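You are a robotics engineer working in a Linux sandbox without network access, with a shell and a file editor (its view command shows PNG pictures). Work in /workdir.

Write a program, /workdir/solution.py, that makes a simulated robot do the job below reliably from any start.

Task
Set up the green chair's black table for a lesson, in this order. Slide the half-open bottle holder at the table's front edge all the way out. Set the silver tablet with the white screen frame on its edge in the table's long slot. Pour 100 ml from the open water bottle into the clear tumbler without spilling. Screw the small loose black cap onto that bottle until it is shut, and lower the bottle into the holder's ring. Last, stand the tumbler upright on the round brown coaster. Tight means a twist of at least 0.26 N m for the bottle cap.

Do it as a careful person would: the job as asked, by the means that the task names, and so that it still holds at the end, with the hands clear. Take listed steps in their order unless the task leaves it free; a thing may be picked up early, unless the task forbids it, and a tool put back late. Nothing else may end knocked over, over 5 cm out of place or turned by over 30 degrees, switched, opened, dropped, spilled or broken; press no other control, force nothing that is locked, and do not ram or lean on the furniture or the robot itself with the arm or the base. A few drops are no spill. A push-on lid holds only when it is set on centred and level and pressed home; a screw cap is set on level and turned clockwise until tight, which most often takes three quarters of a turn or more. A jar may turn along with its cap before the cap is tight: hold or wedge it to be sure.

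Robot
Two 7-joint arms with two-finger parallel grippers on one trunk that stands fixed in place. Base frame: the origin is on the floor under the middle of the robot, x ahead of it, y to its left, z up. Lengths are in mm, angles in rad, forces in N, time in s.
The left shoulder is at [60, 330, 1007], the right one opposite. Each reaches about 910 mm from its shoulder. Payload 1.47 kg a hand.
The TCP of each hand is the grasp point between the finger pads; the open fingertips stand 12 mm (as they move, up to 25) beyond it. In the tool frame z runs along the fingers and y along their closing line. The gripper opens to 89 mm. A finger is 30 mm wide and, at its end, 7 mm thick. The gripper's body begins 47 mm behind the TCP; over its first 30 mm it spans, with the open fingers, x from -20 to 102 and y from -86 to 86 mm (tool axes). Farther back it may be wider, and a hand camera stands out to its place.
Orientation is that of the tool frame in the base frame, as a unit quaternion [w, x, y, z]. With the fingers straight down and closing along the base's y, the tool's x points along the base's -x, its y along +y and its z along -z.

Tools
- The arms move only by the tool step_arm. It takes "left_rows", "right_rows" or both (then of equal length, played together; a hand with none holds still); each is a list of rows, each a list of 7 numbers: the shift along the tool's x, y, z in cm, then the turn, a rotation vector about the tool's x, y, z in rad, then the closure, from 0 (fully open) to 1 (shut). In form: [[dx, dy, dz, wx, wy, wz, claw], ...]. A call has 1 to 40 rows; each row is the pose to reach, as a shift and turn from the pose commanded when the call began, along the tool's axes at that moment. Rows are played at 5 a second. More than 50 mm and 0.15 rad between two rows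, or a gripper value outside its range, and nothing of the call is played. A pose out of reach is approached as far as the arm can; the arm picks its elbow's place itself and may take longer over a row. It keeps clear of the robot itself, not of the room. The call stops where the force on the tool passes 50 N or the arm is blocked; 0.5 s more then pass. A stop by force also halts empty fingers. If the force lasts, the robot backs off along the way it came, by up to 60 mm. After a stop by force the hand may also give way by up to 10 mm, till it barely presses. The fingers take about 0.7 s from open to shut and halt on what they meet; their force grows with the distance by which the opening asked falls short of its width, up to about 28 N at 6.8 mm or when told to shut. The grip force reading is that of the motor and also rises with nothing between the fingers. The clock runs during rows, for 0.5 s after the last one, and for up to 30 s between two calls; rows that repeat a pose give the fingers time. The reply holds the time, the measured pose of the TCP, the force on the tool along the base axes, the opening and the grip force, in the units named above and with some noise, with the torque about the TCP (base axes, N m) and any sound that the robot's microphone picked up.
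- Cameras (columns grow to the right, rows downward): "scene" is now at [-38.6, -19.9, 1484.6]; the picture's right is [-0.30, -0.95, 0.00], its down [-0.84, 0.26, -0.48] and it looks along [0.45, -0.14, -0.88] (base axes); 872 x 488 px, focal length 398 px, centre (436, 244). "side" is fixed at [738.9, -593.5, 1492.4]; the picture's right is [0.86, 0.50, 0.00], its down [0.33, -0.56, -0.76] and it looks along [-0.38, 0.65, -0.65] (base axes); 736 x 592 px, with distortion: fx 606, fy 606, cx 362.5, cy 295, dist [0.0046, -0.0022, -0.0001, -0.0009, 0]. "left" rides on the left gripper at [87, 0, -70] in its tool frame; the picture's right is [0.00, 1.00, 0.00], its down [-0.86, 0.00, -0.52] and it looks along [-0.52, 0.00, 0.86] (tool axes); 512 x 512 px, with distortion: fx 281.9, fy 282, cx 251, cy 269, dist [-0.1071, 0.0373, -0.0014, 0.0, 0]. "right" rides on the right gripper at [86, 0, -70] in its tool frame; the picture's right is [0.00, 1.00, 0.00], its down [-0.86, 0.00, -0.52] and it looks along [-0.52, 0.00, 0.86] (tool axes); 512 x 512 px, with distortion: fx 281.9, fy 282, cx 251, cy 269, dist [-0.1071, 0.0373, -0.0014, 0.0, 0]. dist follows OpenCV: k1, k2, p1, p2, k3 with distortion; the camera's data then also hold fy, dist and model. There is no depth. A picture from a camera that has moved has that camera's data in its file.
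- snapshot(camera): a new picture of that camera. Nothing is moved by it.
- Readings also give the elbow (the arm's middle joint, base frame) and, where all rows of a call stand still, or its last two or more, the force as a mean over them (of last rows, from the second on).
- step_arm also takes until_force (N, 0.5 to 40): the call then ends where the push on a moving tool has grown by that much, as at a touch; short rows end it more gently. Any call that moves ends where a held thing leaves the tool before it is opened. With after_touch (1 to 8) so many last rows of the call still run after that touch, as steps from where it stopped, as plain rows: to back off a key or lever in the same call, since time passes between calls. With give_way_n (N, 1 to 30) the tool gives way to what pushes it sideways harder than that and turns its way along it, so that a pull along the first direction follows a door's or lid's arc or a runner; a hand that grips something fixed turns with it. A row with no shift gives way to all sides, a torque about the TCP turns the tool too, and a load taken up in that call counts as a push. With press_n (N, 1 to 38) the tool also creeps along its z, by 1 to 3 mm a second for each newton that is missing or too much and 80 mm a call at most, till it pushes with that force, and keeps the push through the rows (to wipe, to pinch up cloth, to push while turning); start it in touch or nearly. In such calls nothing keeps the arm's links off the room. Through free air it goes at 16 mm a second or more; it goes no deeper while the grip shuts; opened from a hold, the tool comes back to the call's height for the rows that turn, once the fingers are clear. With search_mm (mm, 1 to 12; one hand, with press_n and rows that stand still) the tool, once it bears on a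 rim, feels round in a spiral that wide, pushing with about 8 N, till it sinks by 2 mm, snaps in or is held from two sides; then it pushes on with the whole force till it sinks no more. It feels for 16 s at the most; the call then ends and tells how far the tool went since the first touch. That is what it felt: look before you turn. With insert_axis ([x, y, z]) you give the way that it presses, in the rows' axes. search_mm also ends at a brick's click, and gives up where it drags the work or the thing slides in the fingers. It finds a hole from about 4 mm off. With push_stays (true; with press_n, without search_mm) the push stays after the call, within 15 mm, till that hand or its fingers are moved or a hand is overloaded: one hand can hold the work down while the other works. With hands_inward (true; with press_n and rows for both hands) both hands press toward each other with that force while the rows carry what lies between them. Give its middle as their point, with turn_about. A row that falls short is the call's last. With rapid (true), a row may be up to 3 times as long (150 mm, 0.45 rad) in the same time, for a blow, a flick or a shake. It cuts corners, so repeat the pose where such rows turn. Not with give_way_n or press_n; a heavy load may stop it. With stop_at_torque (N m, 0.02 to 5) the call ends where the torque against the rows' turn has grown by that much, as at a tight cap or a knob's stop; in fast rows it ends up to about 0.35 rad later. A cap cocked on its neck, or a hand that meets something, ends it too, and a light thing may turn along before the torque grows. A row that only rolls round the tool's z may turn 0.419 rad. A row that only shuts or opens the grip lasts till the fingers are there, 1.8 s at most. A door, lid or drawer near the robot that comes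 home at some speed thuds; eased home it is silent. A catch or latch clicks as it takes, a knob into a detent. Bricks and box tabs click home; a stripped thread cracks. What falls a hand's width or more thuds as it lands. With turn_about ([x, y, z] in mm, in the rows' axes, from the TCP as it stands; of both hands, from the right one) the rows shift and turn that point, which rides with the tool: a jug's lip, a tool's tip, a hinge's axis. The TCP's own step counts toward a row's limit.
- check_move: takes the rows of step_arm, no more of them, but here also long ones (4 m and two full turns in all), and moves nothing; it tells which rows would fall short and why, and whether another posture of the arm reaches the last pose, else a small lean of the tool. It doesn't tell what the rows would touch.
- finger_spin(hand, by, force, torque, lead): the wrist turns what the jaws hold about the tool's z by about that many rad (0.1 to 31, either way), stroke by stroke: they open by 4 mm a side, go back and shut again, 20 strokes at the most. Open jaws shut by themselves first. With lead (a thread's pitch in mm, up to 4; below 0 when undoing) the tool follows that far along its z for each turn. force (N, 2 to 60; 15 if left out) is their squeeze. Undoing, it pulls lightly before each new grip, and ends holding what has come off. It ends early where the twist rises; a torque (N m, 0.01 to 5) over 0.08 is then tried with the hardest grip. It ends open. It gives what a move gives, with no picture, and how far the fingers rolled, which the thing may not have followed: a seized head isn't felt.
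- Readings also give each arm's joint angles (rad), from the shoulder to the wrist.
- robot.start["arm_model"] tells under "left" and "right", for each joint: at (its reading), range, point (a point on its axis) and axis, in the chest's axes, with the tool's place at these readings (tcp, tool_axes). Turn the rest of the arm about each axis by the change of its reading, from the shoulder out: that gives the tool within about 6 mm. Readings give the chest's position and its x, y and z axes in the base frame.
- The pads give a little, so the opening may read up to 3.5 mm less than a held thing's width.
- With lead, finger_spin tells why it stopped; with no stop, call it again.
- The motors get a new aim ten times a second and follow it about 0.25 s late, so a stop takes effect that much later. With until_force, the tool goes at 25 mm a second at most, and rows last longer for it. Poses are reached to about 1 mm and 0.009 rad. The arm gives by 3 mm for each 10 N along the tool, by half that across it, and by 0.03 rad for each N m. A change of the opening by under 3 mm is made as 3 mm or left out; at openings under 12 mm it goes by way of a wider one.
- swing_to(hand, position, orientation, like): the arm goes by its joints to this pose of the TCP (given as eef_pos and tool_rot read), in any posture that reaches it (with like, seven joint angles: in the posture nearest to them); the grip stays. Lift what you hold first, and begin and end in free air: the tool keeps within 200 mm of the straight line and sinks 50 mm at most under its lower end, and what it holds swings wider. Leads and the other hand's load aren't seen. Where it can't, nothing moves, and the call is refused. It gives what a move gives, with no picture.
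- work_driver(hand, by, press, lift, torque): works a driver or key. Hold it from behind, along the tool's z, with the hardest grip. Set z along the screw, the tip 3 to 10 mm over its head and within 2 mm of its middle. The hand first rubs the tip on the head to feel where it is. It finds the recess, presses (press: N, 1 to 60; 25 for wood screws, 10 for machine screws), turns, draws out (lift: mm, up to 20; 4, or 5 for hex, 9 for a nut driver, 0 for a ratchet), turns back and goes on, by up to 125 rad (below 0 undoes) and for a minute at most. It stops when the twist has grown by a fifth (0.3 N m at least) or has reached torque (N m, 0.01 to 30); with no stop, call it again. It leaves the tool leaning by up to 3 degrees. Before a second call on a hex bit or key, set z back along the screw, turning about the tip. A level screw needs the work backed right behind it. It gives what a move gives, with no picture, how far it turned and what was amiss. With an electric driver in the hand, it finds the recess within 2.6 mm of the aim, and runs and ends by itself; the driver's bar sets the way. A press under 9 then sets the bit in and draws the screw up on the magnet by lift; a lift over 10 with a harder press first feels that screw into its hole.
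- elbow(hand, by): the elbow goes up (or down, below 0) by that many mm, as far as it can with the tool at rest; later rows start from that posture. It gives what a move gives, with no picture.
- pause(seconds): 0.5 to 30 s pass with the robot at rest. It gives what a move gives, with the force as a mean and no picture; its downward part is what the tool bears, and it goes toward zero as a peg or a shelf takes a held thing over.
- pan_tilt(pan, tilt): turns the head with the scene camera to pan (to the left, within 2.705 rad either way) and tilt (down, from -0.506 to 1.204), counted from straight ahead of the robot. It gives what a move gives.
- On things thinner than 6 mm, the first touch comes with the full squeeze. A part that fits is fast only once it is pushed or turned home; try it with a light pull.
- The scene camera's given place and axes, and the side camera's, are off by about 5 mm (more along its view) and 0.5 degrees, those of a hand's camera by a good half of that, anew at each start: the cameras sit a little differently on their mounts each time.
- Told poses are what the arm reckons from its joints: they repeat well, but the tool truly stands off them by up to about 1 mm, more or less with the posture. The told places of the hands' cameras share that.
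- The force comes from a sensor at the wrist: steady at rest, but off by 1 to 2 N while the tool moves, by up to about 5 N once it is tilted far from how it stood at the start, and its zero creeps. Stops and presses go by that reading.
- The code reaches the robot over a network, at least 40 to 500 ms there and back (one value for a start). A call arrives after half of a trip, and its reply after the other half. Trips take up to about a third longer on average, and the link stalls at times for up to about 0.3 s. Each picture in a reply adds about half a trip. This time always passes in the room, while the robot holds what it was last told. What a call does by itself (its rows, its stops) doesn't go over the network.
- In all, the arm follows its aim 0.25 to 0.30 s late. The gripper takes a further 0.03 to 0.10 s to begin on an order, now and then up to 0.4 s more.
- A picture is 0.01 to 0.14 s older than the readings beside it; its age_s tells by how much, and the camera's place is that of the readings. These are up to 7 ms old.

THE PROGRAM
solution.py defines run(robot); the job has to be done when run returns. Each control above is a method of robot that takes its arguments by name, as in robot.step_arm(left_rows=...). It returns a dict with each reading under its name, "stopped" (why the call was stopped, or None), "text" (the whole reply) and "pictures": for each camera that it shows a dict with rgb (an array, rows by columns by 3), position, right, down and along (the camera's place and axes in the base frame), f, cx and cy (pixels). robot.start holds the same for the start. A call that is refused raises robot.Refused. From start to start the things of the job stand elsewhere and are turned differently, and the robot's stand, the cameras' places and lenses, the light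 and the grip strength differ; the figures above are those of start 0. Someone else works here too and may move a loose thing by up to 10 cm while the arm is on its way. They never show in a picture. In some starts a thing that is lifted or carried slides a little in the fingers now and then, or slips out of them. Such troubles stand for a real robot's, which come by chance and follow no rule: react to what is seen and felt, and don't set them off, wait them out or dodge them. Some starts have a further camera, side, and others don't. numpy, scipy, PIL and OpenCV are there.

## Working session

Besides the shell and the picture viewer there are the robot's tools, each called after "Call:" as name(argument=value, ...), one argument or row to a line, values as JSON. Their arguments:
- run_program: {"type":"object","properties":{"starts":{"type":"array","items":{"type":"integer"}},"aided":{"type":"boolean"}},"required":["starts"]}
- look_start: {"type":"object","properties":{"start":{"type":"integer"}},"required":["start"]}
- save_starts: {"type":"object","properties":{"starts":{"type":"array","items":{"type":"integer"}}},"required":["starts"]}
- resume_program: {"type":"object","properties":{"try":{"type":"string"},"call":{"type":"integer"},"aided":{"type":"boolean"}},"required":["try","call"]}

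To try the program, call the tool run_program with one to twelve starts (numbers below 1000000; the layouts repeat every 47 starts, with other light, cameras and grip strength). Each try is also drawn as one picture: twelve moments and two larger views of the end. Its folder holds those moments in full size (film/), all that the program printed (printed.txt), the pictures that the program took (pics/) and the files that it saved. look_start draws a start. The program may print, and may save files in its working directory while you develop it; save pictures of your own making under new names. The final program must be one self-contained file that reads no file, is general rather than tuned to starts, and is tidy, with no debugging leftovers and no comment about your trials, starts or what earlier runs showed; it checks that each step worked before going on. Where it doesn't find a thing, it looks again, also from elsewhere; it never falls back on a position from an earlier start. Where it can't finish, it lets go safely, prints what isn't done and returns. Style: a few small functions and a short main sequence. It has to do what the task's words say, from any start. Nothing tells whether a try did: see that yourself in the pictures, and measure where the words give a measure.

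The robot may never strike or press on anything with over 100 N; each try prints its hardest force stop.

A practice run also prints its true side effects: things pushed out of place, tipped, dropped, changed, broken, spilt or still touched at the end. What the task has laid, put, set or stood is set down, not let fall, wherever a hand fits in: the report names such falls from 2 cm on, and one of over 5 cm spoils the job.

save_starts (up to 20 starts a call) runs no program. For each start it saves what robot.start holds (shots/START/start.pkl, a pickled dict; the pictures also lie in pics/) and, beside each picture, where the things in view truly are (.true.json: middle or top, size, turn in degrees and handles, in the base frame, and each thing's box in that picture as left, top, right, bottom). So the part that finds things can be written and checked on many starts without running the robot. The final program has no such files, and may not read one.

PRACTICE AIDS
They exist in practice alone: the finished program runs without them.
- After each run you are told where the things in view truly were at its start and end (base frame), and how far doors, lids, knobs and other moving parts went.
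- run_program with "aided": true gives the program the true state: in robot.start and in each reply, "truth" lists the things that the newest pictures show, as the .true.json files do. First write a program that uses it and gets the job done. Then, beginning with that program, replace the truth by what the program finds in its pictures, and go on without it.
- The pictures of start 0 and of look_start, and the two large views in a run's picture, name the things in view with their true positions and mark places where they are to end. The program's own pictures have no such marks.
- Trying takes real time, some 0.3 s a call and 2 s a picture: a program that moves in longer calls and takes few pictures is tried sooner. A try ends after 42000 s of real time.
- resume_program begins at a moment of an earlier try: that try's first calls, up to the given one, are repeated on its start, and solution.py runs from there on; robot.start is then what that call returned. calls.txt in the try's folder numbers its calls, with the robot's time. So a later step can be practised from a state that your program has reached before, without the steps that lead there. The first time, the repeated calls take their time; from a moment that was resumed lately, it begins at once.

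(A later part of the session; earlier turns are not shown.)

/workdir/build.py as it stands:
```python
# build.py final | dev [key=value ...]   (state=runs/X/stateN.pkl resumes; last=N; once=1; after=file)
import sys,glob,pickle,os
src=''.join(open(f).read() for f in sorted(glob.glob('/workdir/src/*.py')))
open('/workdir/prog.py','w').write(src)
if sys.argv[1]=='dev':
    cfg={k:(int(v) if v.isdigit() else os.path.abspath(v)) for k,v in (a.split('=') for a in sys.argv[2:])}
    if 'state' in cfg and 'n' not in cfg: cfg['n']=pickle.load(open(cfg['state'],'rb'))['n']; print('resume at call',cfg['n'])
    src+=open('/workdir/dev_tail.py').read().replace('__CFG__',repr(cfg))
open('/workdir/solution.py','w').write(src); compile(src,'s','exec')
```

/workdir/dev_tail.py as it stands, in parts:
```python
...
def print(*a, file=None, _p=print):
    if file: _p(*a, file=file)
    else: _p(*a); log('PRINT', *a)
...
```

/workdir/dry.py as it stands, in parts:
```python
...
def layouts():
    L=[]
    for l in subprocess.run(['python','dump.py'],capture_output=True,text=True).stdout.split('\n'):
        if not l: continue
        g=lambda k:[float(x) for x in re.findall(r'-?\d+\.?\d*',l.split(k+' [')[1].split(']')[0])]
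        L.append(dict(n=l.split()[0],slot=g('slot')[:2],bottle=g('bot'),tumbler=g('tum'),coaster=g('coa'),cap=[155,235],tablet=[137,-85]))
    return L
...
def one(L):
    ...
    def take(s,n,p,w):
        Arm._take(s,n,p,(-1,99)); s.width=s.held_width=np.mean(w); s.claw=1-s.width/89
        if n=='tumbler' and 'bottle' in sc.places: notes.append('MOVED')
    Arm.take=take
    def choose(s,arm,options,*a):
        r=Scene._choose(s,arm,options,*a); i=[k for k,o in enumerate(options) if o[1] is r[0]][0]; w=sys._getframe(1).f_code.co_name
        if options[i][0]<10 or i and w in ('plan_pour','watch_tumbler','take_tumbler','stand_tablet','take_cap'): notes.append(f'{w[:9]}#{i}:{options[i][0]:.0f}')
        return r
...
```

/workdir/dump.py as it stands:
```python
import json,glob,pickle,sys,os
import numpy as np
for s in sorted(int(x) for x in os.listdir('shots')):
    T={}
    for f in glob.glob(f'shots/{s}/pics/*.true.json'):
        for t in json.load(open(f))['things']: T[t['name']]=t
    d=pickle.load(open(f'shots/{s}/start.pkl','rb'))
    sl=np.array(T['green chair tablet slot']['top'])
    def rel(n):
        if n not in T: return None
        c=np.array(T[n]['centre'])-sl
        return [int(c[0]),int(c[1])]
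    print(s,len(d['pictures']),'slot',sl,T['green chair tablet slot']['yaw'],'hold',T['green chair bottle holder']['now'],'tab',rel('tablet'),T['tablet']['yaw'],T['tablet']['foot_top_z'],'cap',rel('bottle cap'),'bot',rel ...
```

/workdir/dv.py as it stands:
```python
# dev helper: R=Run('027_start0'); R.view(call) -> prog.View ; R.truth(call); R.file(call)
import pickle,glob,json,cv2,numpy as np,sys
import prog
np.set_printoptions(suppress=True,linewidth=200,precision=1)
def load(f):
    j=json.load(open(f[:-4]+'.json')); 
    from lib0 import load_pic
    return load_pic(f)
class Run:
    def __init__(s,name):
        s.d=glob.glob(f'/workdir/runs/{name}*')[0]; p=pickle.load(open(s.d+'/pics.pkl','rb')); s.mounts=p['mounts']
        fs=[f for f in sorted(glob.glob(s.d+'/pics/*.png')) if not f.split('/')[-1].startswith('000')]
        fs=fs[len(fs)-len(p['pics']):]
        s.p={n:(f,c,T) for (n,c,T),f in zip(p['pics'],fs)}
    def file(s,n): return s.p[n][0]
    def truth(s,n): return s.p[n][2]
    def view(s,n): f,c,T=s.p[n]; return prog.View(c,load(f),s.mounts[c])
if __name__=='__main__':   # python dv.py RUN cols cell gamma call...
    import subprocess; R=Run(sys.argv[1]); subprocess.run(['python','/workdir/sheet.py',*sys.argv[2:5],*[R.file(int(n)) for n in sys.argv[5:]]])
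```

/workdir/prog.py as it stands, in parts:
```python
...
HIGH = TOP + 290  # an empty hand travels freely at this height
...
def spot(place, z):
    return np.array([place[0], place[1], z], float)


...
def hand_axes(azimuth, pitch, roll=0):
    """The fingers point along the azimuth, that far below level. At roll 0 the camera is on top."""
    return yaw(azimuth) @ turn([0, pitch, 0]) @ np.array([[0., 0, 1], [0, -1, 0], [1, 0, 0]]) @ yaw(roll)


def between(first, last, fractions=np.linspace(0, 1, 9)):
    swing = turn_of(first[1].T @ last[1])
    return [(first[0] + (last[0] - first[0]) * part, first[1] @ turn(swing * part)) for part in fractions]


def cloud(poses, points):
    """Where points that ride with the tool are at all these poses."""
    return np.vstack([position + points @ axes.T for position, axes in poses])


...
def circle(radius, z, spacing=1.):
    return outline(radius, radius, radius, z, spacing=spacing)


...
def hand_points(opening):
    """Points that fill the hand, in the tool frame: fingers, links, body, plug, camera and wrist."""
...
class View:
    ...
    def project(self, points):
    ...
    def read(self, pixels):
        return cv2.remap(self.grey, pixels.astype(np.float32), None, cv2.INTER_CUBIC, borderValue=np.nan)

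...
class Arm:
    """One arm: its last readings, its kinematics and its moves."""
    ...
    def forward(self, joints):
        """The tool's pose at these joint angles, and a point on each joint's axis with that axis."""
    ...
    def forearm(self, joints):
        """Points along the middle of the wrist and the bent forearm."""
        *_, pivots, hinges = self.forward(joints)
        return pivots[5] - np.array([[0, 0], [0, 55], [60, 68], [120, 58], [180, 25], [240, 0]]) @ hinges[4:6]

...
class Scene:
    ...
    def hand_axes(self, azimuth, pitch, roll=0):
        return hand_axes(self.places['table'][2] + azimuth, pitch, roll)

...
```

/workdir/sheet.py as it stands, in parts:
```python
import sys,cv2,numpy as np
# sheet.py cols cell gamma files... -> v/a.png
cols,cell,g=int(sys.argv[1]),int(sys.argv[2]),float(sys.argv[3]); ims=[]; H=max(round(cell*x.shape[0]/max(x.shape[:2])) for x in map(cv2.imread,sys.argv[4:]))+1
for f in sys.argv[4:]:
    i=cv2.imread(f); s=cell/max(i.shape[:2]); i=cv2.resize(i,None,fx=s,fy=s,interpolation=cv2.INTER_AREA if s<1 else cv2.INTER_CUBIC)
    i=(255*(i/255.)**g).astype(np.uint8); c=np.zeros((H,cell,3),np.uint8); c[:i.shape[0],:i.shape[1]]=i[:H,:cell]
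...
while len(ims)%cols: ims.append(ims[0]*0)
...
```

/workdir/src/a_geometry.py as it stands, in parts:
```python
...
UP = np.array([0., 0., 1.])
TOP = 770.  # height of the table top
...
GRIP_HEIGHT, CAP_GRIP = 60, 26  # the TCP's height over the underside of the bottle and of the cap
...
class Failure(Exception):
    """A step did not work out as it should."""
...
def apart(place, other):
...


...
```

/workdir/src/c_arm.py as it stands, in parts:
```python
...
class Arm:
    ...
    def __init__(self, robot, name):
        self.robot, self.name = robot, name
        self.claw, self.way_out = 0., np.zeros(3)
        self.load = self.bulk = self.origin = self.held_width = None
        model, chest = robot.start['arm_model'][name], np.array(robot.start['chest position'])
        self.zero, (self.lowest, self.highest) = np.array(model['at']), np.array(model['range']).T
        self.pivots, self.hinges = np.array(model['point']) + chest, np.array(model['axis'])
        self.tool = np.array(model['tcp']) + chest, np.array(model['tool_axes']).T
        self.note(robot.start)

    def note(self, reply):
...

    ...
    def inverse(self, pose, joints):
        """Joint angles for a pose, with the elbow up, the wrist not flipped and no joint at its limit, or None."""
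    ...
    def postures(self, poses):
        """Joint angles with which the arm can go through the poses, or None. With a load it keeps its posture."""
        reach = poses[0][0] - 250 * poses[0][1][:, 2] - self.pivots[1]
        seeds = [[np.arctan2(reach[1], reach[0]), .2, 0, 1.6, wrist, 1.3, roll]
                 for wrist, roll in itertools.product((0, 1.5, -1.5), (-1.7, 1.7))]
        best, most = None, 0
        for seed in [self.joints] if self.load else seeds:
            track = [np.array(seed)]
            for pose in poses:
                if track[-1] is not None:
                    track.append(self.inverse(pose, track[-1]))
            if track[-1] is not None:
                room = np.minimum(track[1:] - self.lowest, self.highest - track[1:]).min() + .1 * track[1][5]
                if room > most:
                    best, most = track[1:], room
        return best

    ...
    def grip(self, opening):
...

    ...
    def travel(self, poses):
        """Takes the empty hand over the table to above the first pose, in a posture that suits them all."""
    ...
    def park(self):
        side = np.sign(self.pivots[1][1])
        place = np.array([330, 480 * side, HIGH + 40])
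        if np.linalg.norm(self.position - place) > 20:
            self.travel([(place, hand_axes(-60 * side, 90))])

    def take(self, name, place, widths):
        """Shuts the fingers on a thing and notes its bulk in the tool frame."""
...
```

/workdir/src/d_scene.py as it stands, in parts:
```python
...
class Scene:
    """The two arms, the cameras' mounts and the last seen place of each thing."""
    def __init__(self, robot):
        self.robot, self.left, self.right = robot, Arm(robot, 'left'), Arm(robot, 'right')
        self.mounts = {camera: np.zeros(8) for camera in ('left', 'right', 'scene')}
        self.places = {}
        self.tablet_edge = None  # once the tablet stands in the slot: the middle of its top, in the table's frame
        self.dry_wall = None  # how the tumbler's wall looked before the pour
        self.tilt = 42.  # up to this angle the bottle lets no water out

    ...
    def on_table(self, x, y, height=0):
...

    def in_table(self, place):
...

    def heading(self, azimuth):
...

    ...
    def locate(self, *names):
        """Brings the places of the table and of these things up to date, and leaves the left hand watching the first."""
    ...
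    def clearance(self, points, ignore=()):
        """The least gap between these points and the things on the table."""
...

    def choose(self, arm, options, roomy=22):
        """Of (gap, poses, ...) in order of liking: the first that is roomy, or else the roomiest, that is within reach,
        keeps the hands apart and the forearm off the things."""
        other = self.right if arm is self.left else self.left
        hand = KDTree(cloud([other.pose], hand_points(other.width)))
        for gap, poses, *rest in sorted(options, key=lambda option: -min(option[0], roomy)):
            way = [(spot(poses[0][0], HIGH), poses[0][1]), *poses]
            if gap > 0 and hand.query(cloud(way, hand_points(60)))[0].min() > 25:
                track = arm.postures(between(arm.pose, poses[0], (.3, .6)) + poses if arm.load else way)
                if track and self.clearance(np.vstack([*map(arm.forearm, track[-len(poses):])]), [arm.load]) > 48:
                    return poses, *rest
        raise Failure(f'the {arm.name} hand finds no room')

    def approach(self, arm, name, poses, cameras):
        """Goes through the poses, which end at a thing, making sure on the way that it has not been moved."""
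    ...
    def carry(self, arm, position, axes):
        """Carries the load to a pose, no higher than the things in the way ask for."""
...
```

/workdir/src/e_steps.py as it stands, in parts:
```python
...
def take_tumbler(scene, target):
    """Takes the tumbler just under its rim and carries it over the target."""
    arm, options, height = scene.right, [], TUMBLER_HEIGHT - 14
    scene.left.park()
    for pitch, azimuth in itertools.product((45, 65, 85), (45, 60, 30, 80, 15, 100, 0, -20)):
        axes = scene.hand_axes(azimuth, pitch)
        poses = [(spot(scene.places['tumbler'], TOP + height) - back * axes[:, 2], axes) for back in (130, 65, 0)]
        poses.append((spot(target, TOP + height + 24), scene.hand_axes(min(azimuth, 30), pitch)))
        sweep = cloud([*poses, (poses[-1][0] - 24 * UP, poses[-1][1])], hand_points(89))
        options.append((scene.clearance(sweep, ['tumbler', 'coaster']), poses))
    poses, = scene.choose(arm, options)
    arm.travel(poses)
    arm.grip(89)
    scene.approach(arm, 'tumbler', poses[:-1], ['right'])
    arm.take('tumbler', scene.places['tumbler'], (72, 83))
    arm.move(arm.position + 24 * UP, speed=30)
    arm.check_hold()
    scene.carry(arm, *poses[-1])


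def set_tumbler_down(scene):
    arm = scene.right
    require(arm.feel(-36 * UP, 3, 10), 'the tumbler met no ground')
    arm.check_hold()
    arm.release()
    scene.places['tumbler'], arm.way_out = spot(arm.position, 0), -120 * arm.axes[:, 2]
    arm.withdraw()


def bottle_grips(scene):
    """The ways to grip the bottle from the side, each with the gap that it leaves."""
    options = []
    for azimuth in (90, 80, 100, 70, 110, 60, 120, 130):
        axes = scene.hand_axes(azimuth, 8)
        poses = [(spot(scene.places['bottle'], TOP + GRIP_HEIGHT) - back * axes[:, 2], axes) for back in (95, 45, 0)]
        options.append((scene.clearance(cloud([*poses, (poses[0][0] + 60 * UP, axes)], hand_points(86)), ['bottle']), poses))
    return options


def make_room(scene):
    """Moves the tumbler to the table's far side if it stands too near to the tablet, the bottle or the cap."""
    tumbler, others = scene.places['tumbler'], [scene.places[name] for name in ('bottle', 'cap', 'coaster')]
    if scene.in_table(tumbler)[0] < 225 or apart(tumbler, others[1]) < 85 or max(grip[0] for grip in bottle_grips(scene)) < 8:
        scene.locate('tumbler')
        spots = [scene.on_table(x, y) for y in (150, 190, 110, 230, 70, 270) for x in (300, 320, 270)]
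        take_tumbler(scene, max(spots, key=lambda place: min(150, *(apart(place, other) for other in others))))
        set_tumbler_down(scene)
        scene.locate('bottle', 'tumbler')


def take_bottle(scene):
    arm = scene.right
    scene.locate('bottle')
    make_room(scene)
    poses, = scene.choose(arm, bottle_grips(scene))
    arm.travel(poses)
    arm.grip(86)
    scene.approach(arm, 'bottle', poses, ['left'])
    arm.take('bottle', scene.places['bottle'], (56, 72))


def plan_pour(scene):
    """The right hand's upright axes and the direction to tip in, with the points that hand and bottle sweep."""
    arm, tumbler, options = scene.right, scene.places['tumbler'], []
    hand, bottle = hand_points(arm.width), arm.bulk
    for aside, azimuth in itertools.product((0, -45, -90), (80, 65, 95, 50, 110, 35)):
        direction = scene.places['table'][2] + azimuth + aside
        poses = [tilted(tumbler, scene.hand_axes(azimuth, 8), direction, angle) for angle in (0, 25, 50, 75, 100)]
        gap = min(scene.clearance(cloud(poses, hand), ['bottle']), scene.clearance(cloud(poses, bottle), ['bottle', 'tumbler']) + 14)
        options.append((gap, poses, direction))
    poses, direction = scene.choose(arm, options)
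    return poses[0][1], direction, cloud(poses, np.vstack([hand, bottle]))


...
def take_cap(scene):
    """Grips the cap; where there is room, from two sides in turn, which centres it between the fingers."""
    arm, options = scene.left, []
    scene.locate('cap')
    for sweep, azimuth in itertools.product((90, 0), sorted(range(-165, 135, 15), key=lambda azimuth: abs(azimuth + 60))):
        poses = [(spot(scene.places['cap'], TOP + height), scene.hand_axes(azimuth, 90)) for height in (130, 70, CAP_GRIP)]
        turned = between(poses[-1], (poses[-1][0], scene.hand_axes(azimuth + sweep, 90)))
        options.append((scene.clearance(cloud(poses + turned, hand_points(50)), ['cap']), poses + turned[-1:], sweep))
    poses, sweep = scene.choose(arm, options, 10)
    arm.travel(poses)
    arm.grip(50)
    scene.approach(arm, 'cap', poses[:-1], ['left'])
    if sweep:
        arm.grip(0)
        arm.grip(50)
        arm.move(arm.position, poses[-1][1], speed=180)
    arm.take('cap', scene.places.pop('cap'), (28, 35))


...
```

```bash
cd /workdir && cat > dry1.py <<'E'
import sys,dry,prog
from dry import *
L=[l for l in layouts() if l['n'] in sys.argv[2:]]
_c=Scene.choose
def verbose(s,arm,options,*a):
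    w=sys._getframe(2).f_code.co_name
    if w==sys.argv[1]:
        print({k:s.in_table(v)[:2].round().tolist() for k,v in s.places.items()},arm.joints)
        other=s.right if arm is s.left else s.left
        hand=KDTree(cloud([other.pose],hand_points(other.width))); out=[]
        for i,o in enumerate(options):
            poses=o[1]; way=[(spot(poses[0][0],HIGH),poses[0][1]),*poses]
            track = arm.postures(between(arm.pose, poses[0], (.3, .6)) + poses if arm.load else way)
            out.append(f"{i}:g{o[0]:.0f},h{hand.query(cloud(way,hand_points(60)))[0].min():.0f},"+(f"f{s.clearance(np.vstack([*map(arm.forearm, track[-len(poses):])]), [arm.load]):.0f}" if track else 'X'))
        print(' '.join(out))
    return _c(s,arm,options,*a)
Scene.choose=verbose
for l in L: print(one(l)[:150])
E
export OMP_NUM_THREADS=1; python dry1.py take_cap 2 24; python dry1.py steady_table 8;  python dry1.py plan_pour 0 9
```

```text
{'table': [0.0, 0.0], 'bottle': [120.0, 70.0], 'tumbler': [290.0, 180.0], 'coaster': [289.0, -84.0], 'cap': [155.0, 235.0]} [-0.5 -0.1  0.7  1.8  0.2  1.2  1.6]
0:g0,h49,f17 1:g0,h32,f17 2:g0,h76,f17 3:g0,h34,f17 4:g0,h70,f17 5:g0,h33,f17 6:g0,h63,f17 7:g0,h48,f17 8:g0,h64,f17 9:g1,h59,f17 10:g26,h62,f17 11:g20,h49,f17 12:g34,h69,f17 13:g21,h32,f17 14:g34,h78,f17 15:g34,h70,f16 16:g35,h63,X 17:g34,h64,X 18:g37,h62,X 19:g38,h69,X 20:g27,h49,f18 21:g32,h32,f18 22:g1,h76,f18 23:g20,h34,f18 24:g0,h70,f18 25:g21,h33,f18 26:g0,h63,f18 27:g22,h48,f18 28:g0,h64,f18 29:g34,h59,f18 30:g26,h62,f18 31:g38,h69,f18 32:g38,h69,f18 33:g44,h62,f18 34:g34,h78,f18 35:g38,h89,f18 36:g38,h87,f18 37:g34,h90,f18 38:g37,h87,f18 39:g44,h88,f18
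2 [415,-135] b[180,137] t[290,180] c[289,-84] plan_pour#7:19 FAIL screw_cap_on/take_cap: the left hand finds no room
{'table': [0.0, 0.0], 'bottle': [100.0, 70.0], 'tumbler': [306.0, 166.0], 'coaster': [272.0, -14.0], 'cap': [155.0, 235.0]} [-0.4 -0.1  0.5  1.9  0.3  1.1  1.4]
0:g12,h66,f29 1:g13,h42,f29 2:g12,h66,f29 3:g12,h28,f30 4:g13,h57,f29 5:g12,h29,f29 6:g12,h57,f29 7:g13,h32,f29 8:g21,h55,f30 9:g17,h52,f29 10:g45,h60,f30 11:g25,h66,f29 12:g51,h70,f30 13:g25,h42,f29 14:g52,h66,f30 15:g51,h57,f30 16:g51,h57,X 17:g52,h55,X 18:g53,h60,X 19:g52,h70,X 20:g38,h66,f29 21:g46,h42,f29 22:g17,h66,f29 23:g27,h28,f29 24:g13,h57,f29 25:g27,h29,f29 26:g12,h57,f29 27:g25,h32,f29 28:g21,h55,f30 29:g36,h52,f29 30:g45,h60,f30 31:g52,h70,f29 32:g52,h70,f30 33:g60,h60,f29 34:g53,h83,f30 35:g58,h81,f30 36:g58,h83,f30 37:g52,h82,f30 38:g53,h81,f30 39:g63,h77,f30
24 [465,-85] b[173,154] t[306,166] c[272,-14] plan_pour#14:10 FAIL screw_cap_on/take_cap: the left hand finds no room
{'table': [0.0, 0.0], 'bottle': [195.0, 125.0], 'tumbler': [71.0, 210.0], 'coaster': [275.0, -100.0], 'cap': [155.0, 235.0], 'tablet': [137.0, -85.0]} [ 0.7 -0.9 -0.7  2.1 -0.6  1.8 -0.9]
0:g-21,h224,f-4 1:g-10,h239,f57 2:g-4,h184,f-4 3:g-11,h224,f-4 4:g2,h263,f41 5:g14,h279,f41 6:g-2,h223,f41 7:g5,h264,f41 8:g-23,h174,f-19 9:g-23,h190,f-19 10:g-23,h134,f-19 11:g-21,h175,f-19 12:g-10,h212,f28 13:g-1,h238,f28 14:g-4,h183,f28 15:g-21,h222,f28 16:g3,h251,f35 17:g14,h278,f34 18:g-2,h223,f35 19:g0,h262,f35 20:g-34,h163,f25 21:g-35,h188,f25 22:g-31,h133,f25 23:g-38,h172,f25
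8 [364,-135] b[195,125] t[71,210] c[275,-100] FAIL stand_tablet/overhang_tablet: the left hand finds no room
{'table': [0.0, 0.0], 'bottle': [174.0, 131.0], 'tumbler': [290.0, 228.0], 'coaster': [338.0, 2.0], 'cap': [155.0, 235.0]} [ 0.3  0.5  0.   2.1  1.8  1.3 -2.7]
0:g45,h22,f93 1:g45,h21,f65 2:g45,h30,f100 3:g-5,h17,X 4:g45,h39,f100 5:g-4,h13,X 6:g19,h92,f73 7:g19,h62,f62 8:g19,h99,X 9:g-8,h30,X 10:g19,h101,X 11:g8,h1,X 12:g10,h26,f56 13:g4,h9,f37 14:g10,h47,f80 15:g5,h1,X 16:g10,h65,f100 17:g10,h2,X
0 [315,-85] b[174,131] t[290,228] c[338,2] reach:r:tablet plan_pour#2:45 take_cap#16:24 reach:l:screw_cap_on/take_cap/move reach:l:screw_cap_on/take_c
{'table': [0.0, 0.0], 'bottle': [193.0, 151.0], 'tumbler': [321.0, 136.0], 'coaster': [320.0, -157.0], 'cap': [155.0, 235.0]} [ 0.3  0.8 -0.   1.6  1.7  1.3 -2.5]
0:g45,h141,X 1:g45,h134,X 2:g45,h150,X 3:g24,h122,X 4:g45,h161,X 5:g-6,h107,X 6:g19,h130,X 7:g19,h98,f45 8:g19,h162,X 9:g-4,h69,f62 10:g19,h192,X 11:g-9,h50,X 12:g10,h54,f48 13:g10,h33,f43 14:g10,h89,f79 15:g10,h22,f35 16:g10,h122,f95 17:g6,h2,X
9 [415,-85] b[193,151] t[321,136] c[320,-157] plan_pour#16:10
```

```bash
cd /workdir && cat > t4.py <<'E'
from prog import *
import pickle
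np.set_printoptions(suppress=True,precision=1,linewidth=150)
class Rb: start=pickle.load(open('shots/0/start.pkl','rb'))
a=Arm(Rb,'left'); t=a.postures([(np.array([570,100,z]),hand_axes(-60,90)) for z in (1060,900,796)]); print(t[-1]); print(a.forearm(t[-1])); print(a.forward(t[-1])[2])
E
python t4.py; grep -n "def forearm" -A4 prog.py;  grep -n "def clearance" -A6 prog.py
```

```text
[ 0.4  0.5  0.   1.9 -0.   0.8 -0.6]
[[ 500.9  131.7 1042.8]
 [ 478.    81.6 1042.8]
 [ 510.4   52.5  999.6]
 [ 552.4   44.3  956.3]
 [ 603.9   57.   913.1]
 [ 652.2   62.4  869.8]]
[[  60.   330.  1007.1]
 [  60.   330.  1007.1]
 [ 192.5  272.  1261.9]
 [ 234.   253.1 1236.1]
 [ 500.9  131.7 1042.8]
 [ 500.9  131.7 1042.8]
 [ 570.   100.   945.8]]
309:    def forearm(self, joints):
310-        """Points along the middle of the wrist and the bent forearm."""
311-        *_, pivots, hinges = self.forward(joints)
312-        return pivots[5] - np.array([[0, 0], [0, 55], [60, 68], [120, 58], [180, 25], [240, 0]]) @ hinges[4:6]
313-
546:    def clearance(self, points, ignore=()):
547-        """The least gap between these points and the things on the table."""
548-        x, y, z = points.T
549-        middle_x, middle_y, radius, top = self.obstacles(ignore).T[:, :, None]
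550-        return np.maximum(np.hypot(x - middle_x, y - middle_y) - radius, z - top).min(initial=100)
551-
552-    def choose(self, arm, options, roomy=22):
```

```bash
cd /workdir && python -c "
import pickle,numpy as np
for s in (0,7):
  st=pickle.load(open(f'shots/{s}/start.pkl','rb'))
  for h in ('left','right'):
    m=st['arm_model'][h]; print(h,np.round(m['at'],2).tolist(),np.round(m['axis'],2).tolist(),np.round(m['point']).tolist()[3:])
"
```

```text
left [1.16, -0.63, -0.44, 1.94, -0.26, 1.78, -2.4] [[0.0, 0.0, -1.0], [0.92, 0.4, 0.0], [0.24, -0.54, -0.81], [0.7, 0.67, -0.25], [-0.72, 0.66, -0.21], [0.68, 0.73, 0.0], [-0.0, -0.0, 1.0]] [[26.0, 463.0, 264.0], [275.0, 261.0, 409.0], [275.0, 261.0, 409.0], [330.0, 209.0, 312.0]]
right [1.14, -0.37, -0.42, 1.74, -0.16, 1.75, -2.43] [[0.0, 0.0, 1.0], [-0.91, 0.42, 0.0], [-0.15, -0.33, 0.93], [-0.67, 0.73, 0.15], [0.74, 0.64, 0.17], [-0.65, 0.76, -0.01], [0.0, -0.01, -1.0]] [[54.0, -395.0, 290.0], [306.0, -192.0, 425.0], [306.0, -192.0, 425.0], [364.0, -143.0, 328.0]]
left [1.04, -0.47, -0.37, 1.97, -0.16, 1.61, -2.44] [[0.0, 0.0, -1.0], [0.86, 0.51, 0.0], [0.23, -0.39, -0.89], [0.64, 0.75, -0.16], [-0.77, 0.64, -0.04], [0.64, 0.77, -0.0], [0.0, 0.0, 1.0]] [[32.0, 416.0, 284.0], [300.0, 208.0, 373.0], [300.0, 208.0, 373.0], [358.0, 159.0, 276.0]]
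right [1.08, -0.44, -0.4, 1.98, -0.17, 1.58, -2.42] [[0.0, 0.0, 1.0], [-0.88, 0.47, 0.0], [-0.2, -0.38, 0.9], [-0.65, 0.74, 0.17], [0.75, 0.66, 0.01], [-0.66, 0.75, 0.0], [-0.0, -0.0, -1.0]] [[39.0, -412.0, 286.0], [306.0, -197.0, 364.0], [306.0, -197.0, 364.0], [363.0, -147.0, 267.0]]
```

```bash
cd /workdir && python - <<'E'
def sub(f,a,b):
    s=open(f).read(); assert s.count(a)==1,(f,a,s.count(a)); open(f,'w').write(s.replace(a,b))
C='src/c_arm.py'
sub(C,"        self.note(robot.start)\n","        self.sense = self.hinges[0][2]  # the odd joints of the two arms count opposite ways\n        self.note(robot.start)\n")
sub(C,"        return pivots[5] - np.array([[0, 0], [0, 55], [60, 68], [120, 58], [180, 25], [240, 0]]) @ hinges[4:6]",
"        bend = np.array([[0, 0], [0, 55], [60, 68], [120, 58], [180, 25], [240, 0]])\n        return pivots[5] - bend * [self.sense, 1] @ hinges[4:6]")
sub(C,"[[np.arctan2(reach[1], reach[0]), .2,","[[self.sense * np.arctan2(reach[1], reach[0]), .2,")
sub(C,"side = np.sign(self.pivots[1][1])","side = -self.sense")
E
python build.py dev; cat > t3.py <<'E'
from dv import *
from prog import *
class Rb: start=pickle.load(open('shots/0/start.pkl','rb'))
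ims=[]
def draw(v,pts):
    im=cv2.resize((255*(v.picture['rgb'][...,::-1]/255)**.9).astype(np.uint8),None,fx=1.2,fy=1.2)
    for i,p in enumerate(pts):
        q=v.project(p)*1.2; r=42*v.focal[0]/((p-v.position)@v.axes[:,2])*1.2; cv2.circle(im,tuple(q.round().astype(int)),int(r),(0,0,255),1)
    ims.append(im[:580,:700])
a=Arm(Rb,'left'); R=Run('030_start8')
j=a.inverse((np.array([411.1,195.3,847.7]),hand_axes(-79,8)),np.array([1.2,-1.,-1.2,2.7,.3,.6,-1.5])); print(j)
draw(R.view(248),a.forearm(a.inverse((np.array([285.7,110.8,974.2]),hand_axes(2,90)),np.array([0.5,0,0,2,0,1.5,0.5]))))
draw(R.view(255+2),a.forearm(np.array([-0.,-0.3,0.3,2.2,0.9,0.9,1.2])))
cv2.imwrite('v/a.png',np.hstack(ims))
E
python t3.py
```

```text
[ 1.4 -1.2 -1.9  2.7  0.5  0.5 -2.3]
```

View /workdir/v/a.png

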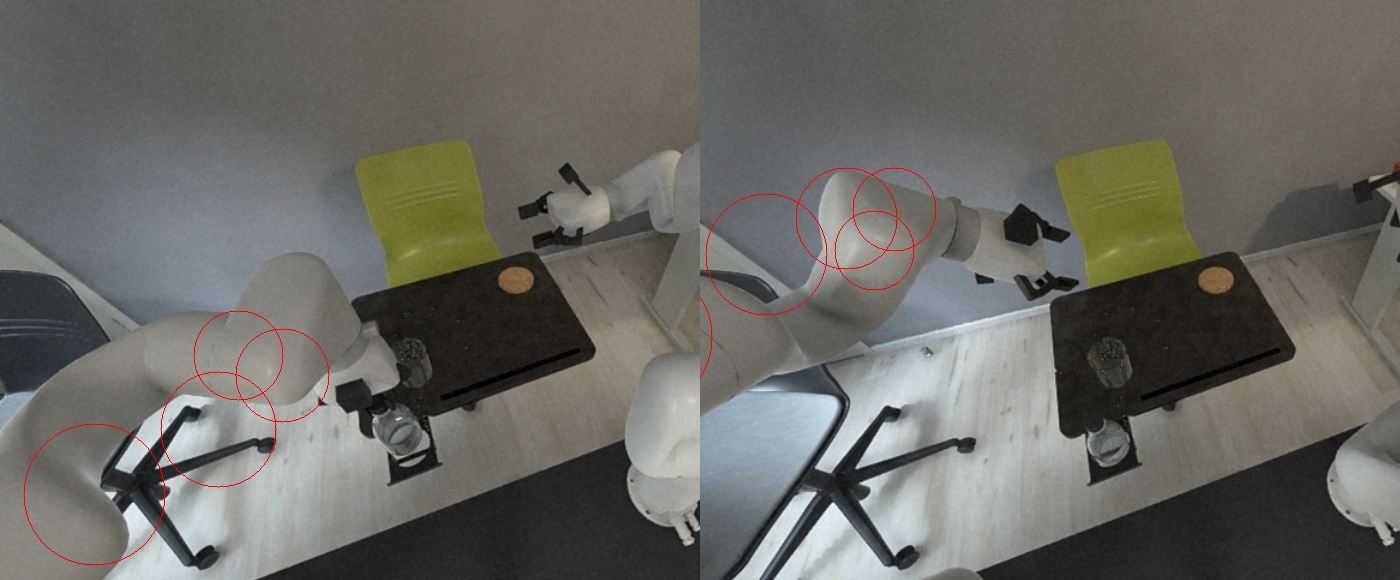

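```bash
cd /workdir && python - <<'E'
def sub(f,a,b):
    s=open(f).read(); assert s.count(a)==1,(f,a,s.count(a)); open(f,'w').write(s.replace(a,b))
def rep(f,start,end,new):
    s=open(f).read(); i=s.index(start); j=s.index(end,i); open(f,'w').write(s[:i]+new+s[j:])
A,B,C,D,E=['src/'+n for n in('a_geometry.py','b_vision.py','c_arm.py','d_scene.py','e_steps.py')]
rep(E,"    for pitch, azimuth in itertools.product((45, 65, 85)","    arm.take('tumbler'",'''    for swivel, pitch, azimuth in itertools.product((0, -30, 30), (45, 65, 85), (60, 45, 80, 30, 100, 15, 0, -20)):
        axes = scene.hand_axes(azimuth, pitch)
        poses = [(spot(scene.places['tumbler'], TOP + height) - back * axes[:, 2], axes) for back in (130, 65, 0)]
        end = spot(target, TOP + height + 24), scene.hand_axes(azimuth + swivel, pitch)
        ending = [(end[0] - back * end[1][:, 2] - 24 * UP, end[1]) for back in (0, 110)]
        gap = scene.clearance(cloud(poses + ending, hand_points(89)), ['tumbler', 'coaster'])
        options.append((gap, poses + between(poses[-1], end, (.3, .6)) + ending, end))
    poses, end = scene.choose(arm, options)
    arm.travel(poses)
    arm.grip(89)
    scene.approach(arm, 'tumbler', poses[:3], ['right'])
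''')
sub(E,"    scene.carry(arm, *poses[-1])\n","    scene.carry(arm, *end)\n")
sub(E,"-120 * arm.axes[:, 2]","-110 * arm.axes[:, 2]")
sub(E,"sorted(range(-165, 135, 15), key=lambda azimuth: abs(azimuth + 60))):","sorted(range(-165, 31, 15), key=lambda azimuth: abs(azimuth + 60))):")
sub(E,"""    scene.locate('tumbler')
    upright, direction, swept""","""    scene.locate('tumbler')
    scene.left.park()
    upright, direction, swept""")
sub('dry.py',"('plan_pour','watch_tumbler','take_tumbler',","('plan_pour','watch_tumbler','take_tumbler','set_bottle_down',")
E
python build.py dev; OMP_NUM_THREADS=1 timeout 550 python dry.py | cut -c1-200
```

```text
0 [315,-85] b[174,131] t[290,228] c[338,2] reach:r:tablet set_bottl#1:40 take_cap#9:16
1 [314,-135] b[165,150] t[335,72] c[325,-145] reach:r:tablet set_bottl#1:40
2 [415,-135] b[180,137] t[290,180] c[289,-84] plan_pour#7:19 set_bottl#9:32 take_cap#10:26
3 [365,-85] b[185,152] t[306,290] c[319,-60] plan_pour#7:19 set_bottl#1:35 take_cap#3:11
4 [365,-135] b[190,157] t[324,116] c[301,-119] take_bott#0:9 set_bottl#1:37
5 [365,-135] b[169,113] t[280,107] c[248,-102] take_bott#0:5 set_bottl#17:19
6 [414,-85] b[193,122] t[329,132] c[256,-98] plan_pour#12:10 set_bottl#17:27
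7 [365,-85] b[180,127] t[267,251] c[276,-117] plan_pour#16:10 set_bottl#4:33 take_cap#23:20
8 [364,-135] b[195,125] t[71,210] c[275,-100] take_tumb#11:33 MOVED plan_pour#7:19 set_bottl#13:32
9 [415,-85] b[193,151] t[321,136] c[320,-157] plan_pour#16:10 set_bottl#1:40
10 [314,-85] b[166,129] t[326,88] c[260,-66] reach:r:tablet set_bottl#4:33
11 [315,-135] b[172,128] t[324,287] c[282,-73] reach:r:tablet plan_pour#6:19 set_bottl#4:33
12 [365,-135] b[221,136] t[327,293] c[325,-24] plan_pour#7:19 set_bottl#1:40
13 [314,-85] b[166,134] t[274,80] c[317,-134] reach:r:tablet take_tumb#2:25 MOVED set_bottl#1:40
14 [365,-85] b[164,90] t[280,253] c[279,50] plan_pour#7:11 set_bottl#1:35 take_cap#7:15
15 [364,-85] b[200,99] t[75,148] c[273,-157] take_tumb#37:23 MOVED reach:r:pour/take_bottle/make_room/take_tumbler/carry/move reach:r:pour/take_bottle/make_room/set_tumbler_down/withdraw/move plan_pou
16 [315,-35] b[170,101] t[267,104] c[245,-73] reach:r:tablet take_tumb#4:5 MOVED set_bottl#29:26
17 [364,-135] b[159,129] t[273,153] c[293,-59] set_bottl#1:33 take_cap#8:20
18 [364,-35] b[151,145] t[259,262] c[235,-15] plan_pour#16:10 set_bottl#37:29 take_cap#23:16
19 [364,-135] b[167,75] t[322,98] c[328,-107] set_bottl#1:40
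20 [365,-35] b[162,71] t[313,87] c[235,-68] set_bottl#41:30
21 [415,-135] b[190,127] t[305,299] c[276,2] plan_pour#15:10 watch_tum#2:9 set_bottl#9:32 take_cap#3:17
22 [365,-135] b[153,75] t[270,269] c[292,-130] set_bottl#1:33 take_cap#14:11
23 [415,-85] b[210,91] t[310,278] c[253,-33] plan_pour#15:10 FAIL pour/watch_tumbler: the left hand finds no room
24 [465,-85] b[173,154] t[306,166] c[272,-14] plan_pour#14:10 set_bottl#15:30
25 [364,-85] b[160,124] t[279,78] c[284,-136] take_tumb#2:25 MOVED plan_pour#1:45 set_bottl#1:28
26 [365,-35] b[212,157] t[270,284] c[321,-134] plan_pour#16:10 set_bottl#1:40 take_cap#5:14
27 [364,-85] b[151,139] t[339,93] c[272,-69] set_bottl#4:33
28 [315,-85] b[161,141] t[328,206] c[252,-65] reach:r:tablet set_bottl#4:26
29 [365,-85] b[146,166] t[320,210] c[302,1] plan_pour#7:19 set_bottl#1:33
30 [365,-85] b[206,150] t[276,281] c[326,-42] plan_pour#16:10 set_bottl#1:38 take_cap#5:14
31 [365,-135] b[192,124] t[326,298] c[228,-40] plan_pour#7:19 set_bottl#43:13
32 [365,-135] b[150,117] t[290,179] c[298,-91] set_bottl#1:33 take_cap#10:27
33 [414,-85] b[174,78] t[293,153] c[326,-143] plan_pour#7:19 set_bottl#1:40 take_cap#8:25
34 [365,-85] b[169,133] t[297,215] c[309,-85] plan_pour#7:19 set_bottl#1:35 take_cap#9:16
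35 [314,-85] b[149,117] t[265,123] c[296,-9] reach:r:tablet set_bottl#1:27 take_cap#6:22
36 [364,-85] b[159,125] t[294,33] c[320,-147] set_bottl#4:39
37 [365,-135] b[145,98] t[330,290] c[269,-86] plan_pour#7:19 set_bottl#13:32
38 [364,-135] b[146,124] t[330,127] c[285,-158] set_bottl#1:31
39 [414,-85] b[165,90] t[266,147] c[318,-1] set_bottl#1:38 take_cap#8:26
```

```bash
cd /workdir && python - <<'E'
def sub(f,a,b):
    s=open(f).read(); assert s.count(a)==1,(f,a,s.count(a)); open(f,'w').write(s.replace(a,b))
def rep(f,start,end,new):
    s=open(f).read(); i=s.index(start); j=s.index(end,i); open(f,'w').write(s[:i]+new+s[j:])
A,B,C,D,E=['src/'+n for n in('a_geometry.py','b_vision.py','c_arm.py','d_scene.py','e_steps.py')]
rep(E,"def bottle_grips(scene):","    arm.travel(poses)\n    arm.grip(86)",'''def make_room(scene):
    """Moves the tumbler if it is out of easy reach, or so near to something else that the hands would not fit."""
    def room(place):
        knuckles = scene.places['bottle'] - 45 * scene.heading(90)
        return min(scene.in_table(place)[0] - 225, 815 - apart(place, scene.right.pivots[1]), apart(place, knuckles) - 128,
                   apart(place, scene.places['cap']) - 85, apart(place, scene.places['coaster']) - 95)

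    if room(scene.places['tumbler']) < 0:
        scene.locate('tumbler')
        take_tumbler(scene, max((scene.on_table(x, y) for x in range(260, 321, 15) for y in range(30, 281, 10)), key=room))
        set_tumbler_down(scene)
        scene.locate('bottle', 'tumbler')


def take_bottle(scene):
    """Grips the bottle from the side, along the roomiest way."""
    arm, options = scene.right, []
    scene.locate('bottle')
    make_room(scene)
    for azimuth in (90, 80, 100, 70, 110, 60, 120, 130):
        axes = scene.hand_axes(azimuth, 8)
        poses = [(spot(scene.places['bottle'], TOP + GRIP_HEIGHT) - back * axes[:, 2], axes) for back in (95, 45, 0)]
        options.append((scene.clearance(cloud([*poses, (poses[0][0] + 60 * UP, axes)], hand_points(86)), ['bottle']), poses))
    poses, = scene.choose(arm, options)
''')
sub(E,"""    for aside, azimuth in itertools.product((0, -45, -90), (80, 65, 95, 50, 110, 35)):
        direction = scene.places['table'][2] + azimuth + aside
""","""    for azimuth, aside in [*itertools.product((80, 65, 95, 50), (0, -45)), (80, -90), (95, -90), (110, -90)]:
        direction = scene.places['table'][2] + azimuth + aside
""")
sub('dry.py',"'take_tumbler','set_bottle_down',","'take_tumbler',")
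sub('dry.py',"if n=='tumbler' and 'bottle' in sc.places: notes.append('MOVED')","if n=='tumbler' and 'bottle' in sc.places: notes.append('MOVED')\n        if n=='bottle' and 'MOVED' in notes: notes.append(str(sc.in_table(sc.places['tumbler'])[:2].round()))")
sub('dry.py',"if options[i][0]<10 or","if options[i][0]<9 or")
E
python build.py dev; OMP_NUM_THREADS=1 timeout 550 python dry.py | cut -c1-200| sed 's/reach:r:tablet //'; echo; OMP_NUM_THREADS=1 timeout 300 python dry.py 1 | sed 's/reach:r:tablet //'| grep "FAIL\|reach" | cut -c1-230
```

```text
0 [315,-85] b[174,131] t[290,228] c[338,2] take_cap#9:16
1 [314,-135] b[165,150] t[335,72] c[325,-145] reach:r:tablet
2 [415,-135] b[180,137] t[290,180] c[289,-84] plan_pour#3:19 take_cap#10:26
3 [365,-85] b[185,152] t[306,290] c[319,-60] plan_pour#3:19 take_cap#3:11
4 [365,-135] b[190,157] t[324,116] c[301,-119] 
5 [365,-135] b[169,113] t[280,107] c[248,-102] take_tumb#4:16 MOVED reach:r:pour/take_bottle/make_room/set_tumbler_down/withdraw/move [320. 200.] plan_pour#2:45
6 [414,-85] b[193,122] t[329,132] c[256,-98] plan_pour#8:10
7 [365,-85] b[180,127] t[267,251] c[276,-117] plan_pour#10:10 take_cap#23:20
8 [364,-135] b[195,125] t[71,210] c[275,-100] take_tumb#7:24 MOVED [305. 240.] plan_pour#3:19 take_cap#7:19
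9 [415,-85] b[193,151] t[321,136] c[320,-157] plan_pour#10:10
10 [314,-85] b[166,129] t[326,88] c[260,-66] reach:r:tablet
11 [315,-135] b[172,128] t[324,287] c[282,-73] plan_pour#1:19
12 [365,-135] b[221,136] t[327,293] c[325,-24] plan_pour#3:19
13 [314,-85] b[166,134] t[274,80] c[317,-134] take_tumb#2:25 MOVED [320. 220.]
14 [365,-85] b[164,90] t[280,253] c[279,50] plan_pour#3:11 take_cap#7:15
15 [364,-85] b[200,99] t[75,148] c[273,-157] take_tumb#61:23 MOVED [305. 210.] plan_pour#3:19 take_cap#9:16
16 [315,-35] b[170,101] t[267,104] c[245,-73] take_tumb#4:5 MOVED [320. 180.] plan_pour#1:19
17 [364,-135] b[159,129] t[273,153] c[293,-59] take_cap#8:20
18 [364,-35] b[151,145] t[259,262] c[235,-15] plan_pour#10:10 take_cap#23:16
19 [364,-135] b[167,75] t[322,98] c[328,-107] 
20 [365,-35] b[162,71] t[313,87] c[235,-68] 
21 [415,-135] b[190,127] t[305,299] c[276,2] take_tumb#30:18 MOVED reach:r:pour/take_bottle/make_room/set_tumbler_down/withdraw/move [290. 230.] plan_pour#3:19 take_cap#9:20
22 [365,-135] b[153,75] t[270,269] c[292,-130] take_cap#14:11
23 [415,-85] b[210,91] t[310,278] c[253,-33] take_tumb#29:1 MOVED [275. 200.] plan_pour#10:10 take_cap#11:13
24 [465,-85] b[173,154] t[306,166] c[272,-14] FAIL pour/take_bottle: the right hand finds no room
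25 [364,-85] b[160,124] t[279,78] c[284,-136] take_tumb#4:32 MOVED [305. 200.] plan_pour#3:19 take_cap#9:16
26 [365,-35] b[212,157] t[270,284] c[321,-134] take_tumb#9:1 MOVED reach:r:pour/take_bottle/make_room/take_tumbler/carry/move [260. 260.] plan_pour#9:10 take_cap#23:16
27 [364,-85] b[151,139] t[339,93] c[272,-69] 
28 [315,-85] b[161,141] t[328,206] c[252,-65] reach:r:tablet
29 [365,-85] b[146,166] t[320,210] c[302,1] plan_pour#3:19
30 [365,-85] b[206,150] t[276,281] c[326,-42] plan_pour#10:10 take_cap#5:14
31 [365,-135] b[192,124] t[326,298] c[228,-40] plan_pour#3:19
32 [365,-135] b[150,117] t[290,179] c[298,-91] take_cap#10:27
33 [414,-85] b[174,78] t[293,153] c[326,-143] plan_pour#3:19 take_cap#8:25
34 [365,-85] b[169,133] t[297,215] c[309,-85] plan_pour#3:19 take_cap#9:16
35 [314,-85] b[149,117] t[265,123] c[296,-9] take_tumb#4:11 MOVED [320. 200.]
36 [364,-85] b[159,125] t[294,33] c[320,-147] 
37 [365,-135] b[145,98] t[330,290] c[269,-86] plan_pour#3:19
38 [364,-135] b[146,124] t[330,127] c[285,-158] 
39 [414,-85] b[165,90] t[266,147] c[318,-1] take_cap#8:26

1 [465,-35] b[165,150] t[335,72] c[325,-145] MOVED FAIL pour/take_bottle: the right hand finds no room
3 [465,-35] b[185,152] t[306,290] c[319,-60] FAIL pour/take_bottle: the right hand finds no room
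4 [315,-135] b[190,157] t[324,116] c[301,-119] reach:r:tablet
5 [465,-85] b[169,113] t[280,107] c[248,-102] FAIL pour/take_bottle: the right hand finds no room
9 [315,-135] b[193,151] t[321,136] c[320,-157] reach:r:tablet
11 [465,-85] b[172,128] t[324,287] c[282,-73] FAIL pour/take_bottle: the right hand finds no room
12 [465,-135] b[221,136] t[327,293] c[325,-24] stand_tab#2:100 FAIL pour/take_bottle: the right hand finds no room
16 [465,-135] b[170,101] t[267,104] c[245,-73] stand_tab#1:100 FAIL pour/take_bottle: the right hand finds no room
20 [315,-35] b[162,71] t[313,87] c[235,-68] reach:r:tablet
35 [465,-35] b[149,117] t[265,123] c[296,-9] take_tumb#11:1 MOVED take_bott#4:2 [290. 100.] plan_pour#9:10 reach:r:stow_bottle/withdraw/move
37 [415,-85] b[145,98] t[330,290] c[269,-86] FAIL pour/take_bottle: the right hand finds no room
38 [465,-85] b[146,124] t[330,127] c[285,-158] MOVED FAIL pour/take_bottle: the right hand finds no room
```

```bash
cd /workdir && python - <<'E'
def sub(f,a,b):
    s=open(f).read(); assert s.count(a)==1,(f,a,s.count(a)); open(f,'w').write(s.replace(a,b))
def rep(f,start,end,new):
    s=open(f).read(); i=s.index(start); j=s.index(end,i); open(f,'w').write(s[:i]+new+s[j:])
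A,B,C,D,E=['src/'+n for n in('a_geometry.py','b_vision.py','c_arm.py','d_scene.py','e_steps.py')]
sub(E,'''"""Moves the tumbler if it is out of easy reach, or so near to something else that the hands would not fit."""''','''"""Moves the tumbler to a roomy spot if it stands near the tablet or a hand has found no room."""''')
sub(E,"    if room(scene.places['tumbler']) < 0:\n","    if scene.cramped or scene.in_table(scene.places['tumbler'])[0] < 225:\n        scene.cramped = False\n")
sub(D,"        self.tablet_edge = None","        self.cramped = False  # whether a hand has found no room\n        self.tablet_edge = None")
sub(D,"        raise Failure(f'the {arm.name} hand finds no room')","        self.cramped = True\n        raise Failure(f'the {arm.name} hand finds no room')")
sub(E,"[*itertools.product((80, 65, 95, 50), (0, -45)), (80, -90), (95, -90), (110, -90)]","[*itertools.product((80, 65, 95, 50), (0, -45, -65)), (80, -90), (95, -90), (110, -90)]")
sub(E,"axes)], hand_points(86)), ['bottle'])","axes)], hand_points(79)), ['bottle'])")
sub(E,"arm.grip(86)","arm.grip(79)")
sub(E,"for azimuth in (90, 80, 100, 70, 110, 60, 120, 130):","for azimuth in (90, 80, 100, 70, 110, 75, 65, 60, 120, 130):")
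E
python build.py dev; OMP_NUM_THREADS=1 timeout 550 python dry.py | cut -c1-200| sed 's/reach:r:tablet *//; s/take_cap#[0-9:]*//'; echo; OMP_NUM_THREADS=1 timeout 300 python dry.py 1 | sed 's/reach:r:tablet *//'| grep "FAIL\|reach" | cut -c1-230
```

```text
0 [315,-85] b[174,131] t[290,228] c[338,2] 
1 [314,-135] b[165,150] t[335,72] c[325,-145] 
2 [415,-135] b[180,137] t[290,180] c[289,-84] plan_pour#4:19 
3 [365,-85] b[185,152] t[306,290] c[319,-60] plan_pour#4:19 
4 [365,-135] b[190,157] t[324,116] c[301,-119] 
5 [365,-135] b[169,113] t[280,107] c[248,-102] take_bott#0:7
6 [414,-85] b[193,122] t[329,132] c[256,-98] plan_pour#2:14
7 [365,-85] b[180,127] t[267,251] c[276,-117] plan_pour#8:14 
8 [364,-135] b[195,125] t[71,210] c[275,-100] take_tumb#7:24 MOVED [305. 240.] plan_pour#4:19 
9 [415,-85] b[193,151] t[321,136] c[320,-157] plan_pour#2:14
10 [314,-85] b[166,129] t[326,88] c[260,-66] 
11 [315,-135] b[172,128] t[324,287] c[282,-73] plan_pour#1:19
12 [365,-135] b[221,136] t[327,293] c[325,-24] plan_pour#4:19
13 [314,-85] b[166,134] t[274,80] c[317,-134] FAIL pour/take_bottle: the right hand finds no room
14 [365,-85] b[164,90] t[280,253] c[279,50] plan_pour#8:14 
15 [364,-85] b[200,99] t[75,148] c[273,-157] take_tumb#61:23 MOVED [305. 210.] plan_pour#4:19 
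16 [315,-35] b[170,101] t[267,104] c[245,-73] take_bott#0:6
17 [364,-135] b[159,129] t[273,153] c[293,-59] 
18 [364,-35] b[151,145] t[259,262] c[235,-15] plan_pour#8:14 
19 [364,-135] b[167,75] t[322,98] c[328,-107] 
20 [365,-35] b[162,71] t[313,87] c[235,-68] 
21 [415,-135] b[190,127] t[305,299] c[276,2] plan_pour#11:14 watch_tum#2:35 
22 [365,-135] b[153,75] t[270,269] c[292,-130] 
23 [415,-85] b[210,91] t[310,278] c[253,-33] plan_pour#11:14 
24 [465,-85] b[173,154] t[306,166] c[272,-14] plan_pour#13:10
25 [364,-85] b[160,124] t[279,78] c[284,-136] FAIL pour/take_bottle: the right hand finds no room
26 [365,-35] b[212,157] t[270,284] c[321,-134] plan_pour#8:14 
27 [364,-85] b[151,139] t[339,93] c[272,-69] 
28 [315,-85] b[161,141] t[328,206] c[252,-65] 
29 [365,-85] b[146,166] t[320,210] c[302,1] plan_pour#4:19
30 [365,-85] b[206,150] t[276,281] c[326,-42] plan_pour#8:14 
31 [365,-135] b[192,124] t[326,298] c[228,-40] plan_pour#4:19
32 [365,-135] b[150,117] t[290,179] c[298,-91] 
33 [414,-85] b[174,78] t[293,153] c[326,-143] plan_pour#4:19 
34 [365,-85] b[169,133] t[297,215] c[309,-85] plan_pour#4:19 
35 [314,-85] b[149,117] t[265,123] c[296,-9] 
36 [364,-85] b[159,125] t[294,33] c[320,-147] 
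37 [365,-135] b[145,98] t[330,290] c[269,-86] plan_pour#4:19
38 [364,-135] b[146,124] t[330,127] c[285,-158] 
39 [414,-85] b[165,90] t[266,147] c[318,-1] 

1 [465,-35] b[165,150] t[335,72] c[325,-145] plan_pour#12:10 reach:r:stow_bottle/withdraw/move
3 [465,-35] b[185,152] t[306,290] c[319,-60] FAIL pour/take_bottle: the right hand finds no room
5 [465,-85] b[169,113] t[280,107] c[248,-102] FAIL pour/take_bottle: the right hand finds no room
11 [465,-85] b[172,128] t[324,287] c[282,-73] plan_pour#11:14 FAIL serve_tumbler/take_tumbler: the right hand finds no room
12 [465,-135] b[221,136] t[327,293] c[325,-24] stand_tab#2:100 plan_pour#11:14 FAIL serve_tumbler/take_tumbler: the right hand finds no room
13 [365,-35] b[166,134] t[274,80] c[317,-134] FAIL pour/take_bottle: the right hand finds no room
16 [465,-135] b[170,101] t[267,104] c[245,-73] stand_tab#1:100 FAIL pour/take_bottle: the right hand finds no room
25 [315,-35] b[160,124] t[279,78] c[284,-136] FAIL pour/take_bottle: the right hand finds no room
35 [465,-35] b[149,117] t[265,123] c[296,-9] FAIL pour/take_bottle: the right hand finds no room
37 [415,-85] b[145,98] t[330,290] c[269,-86] plan_pour#11:14 FAIL serve_tumbler/take_tumbler: the right hand finds no room
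```

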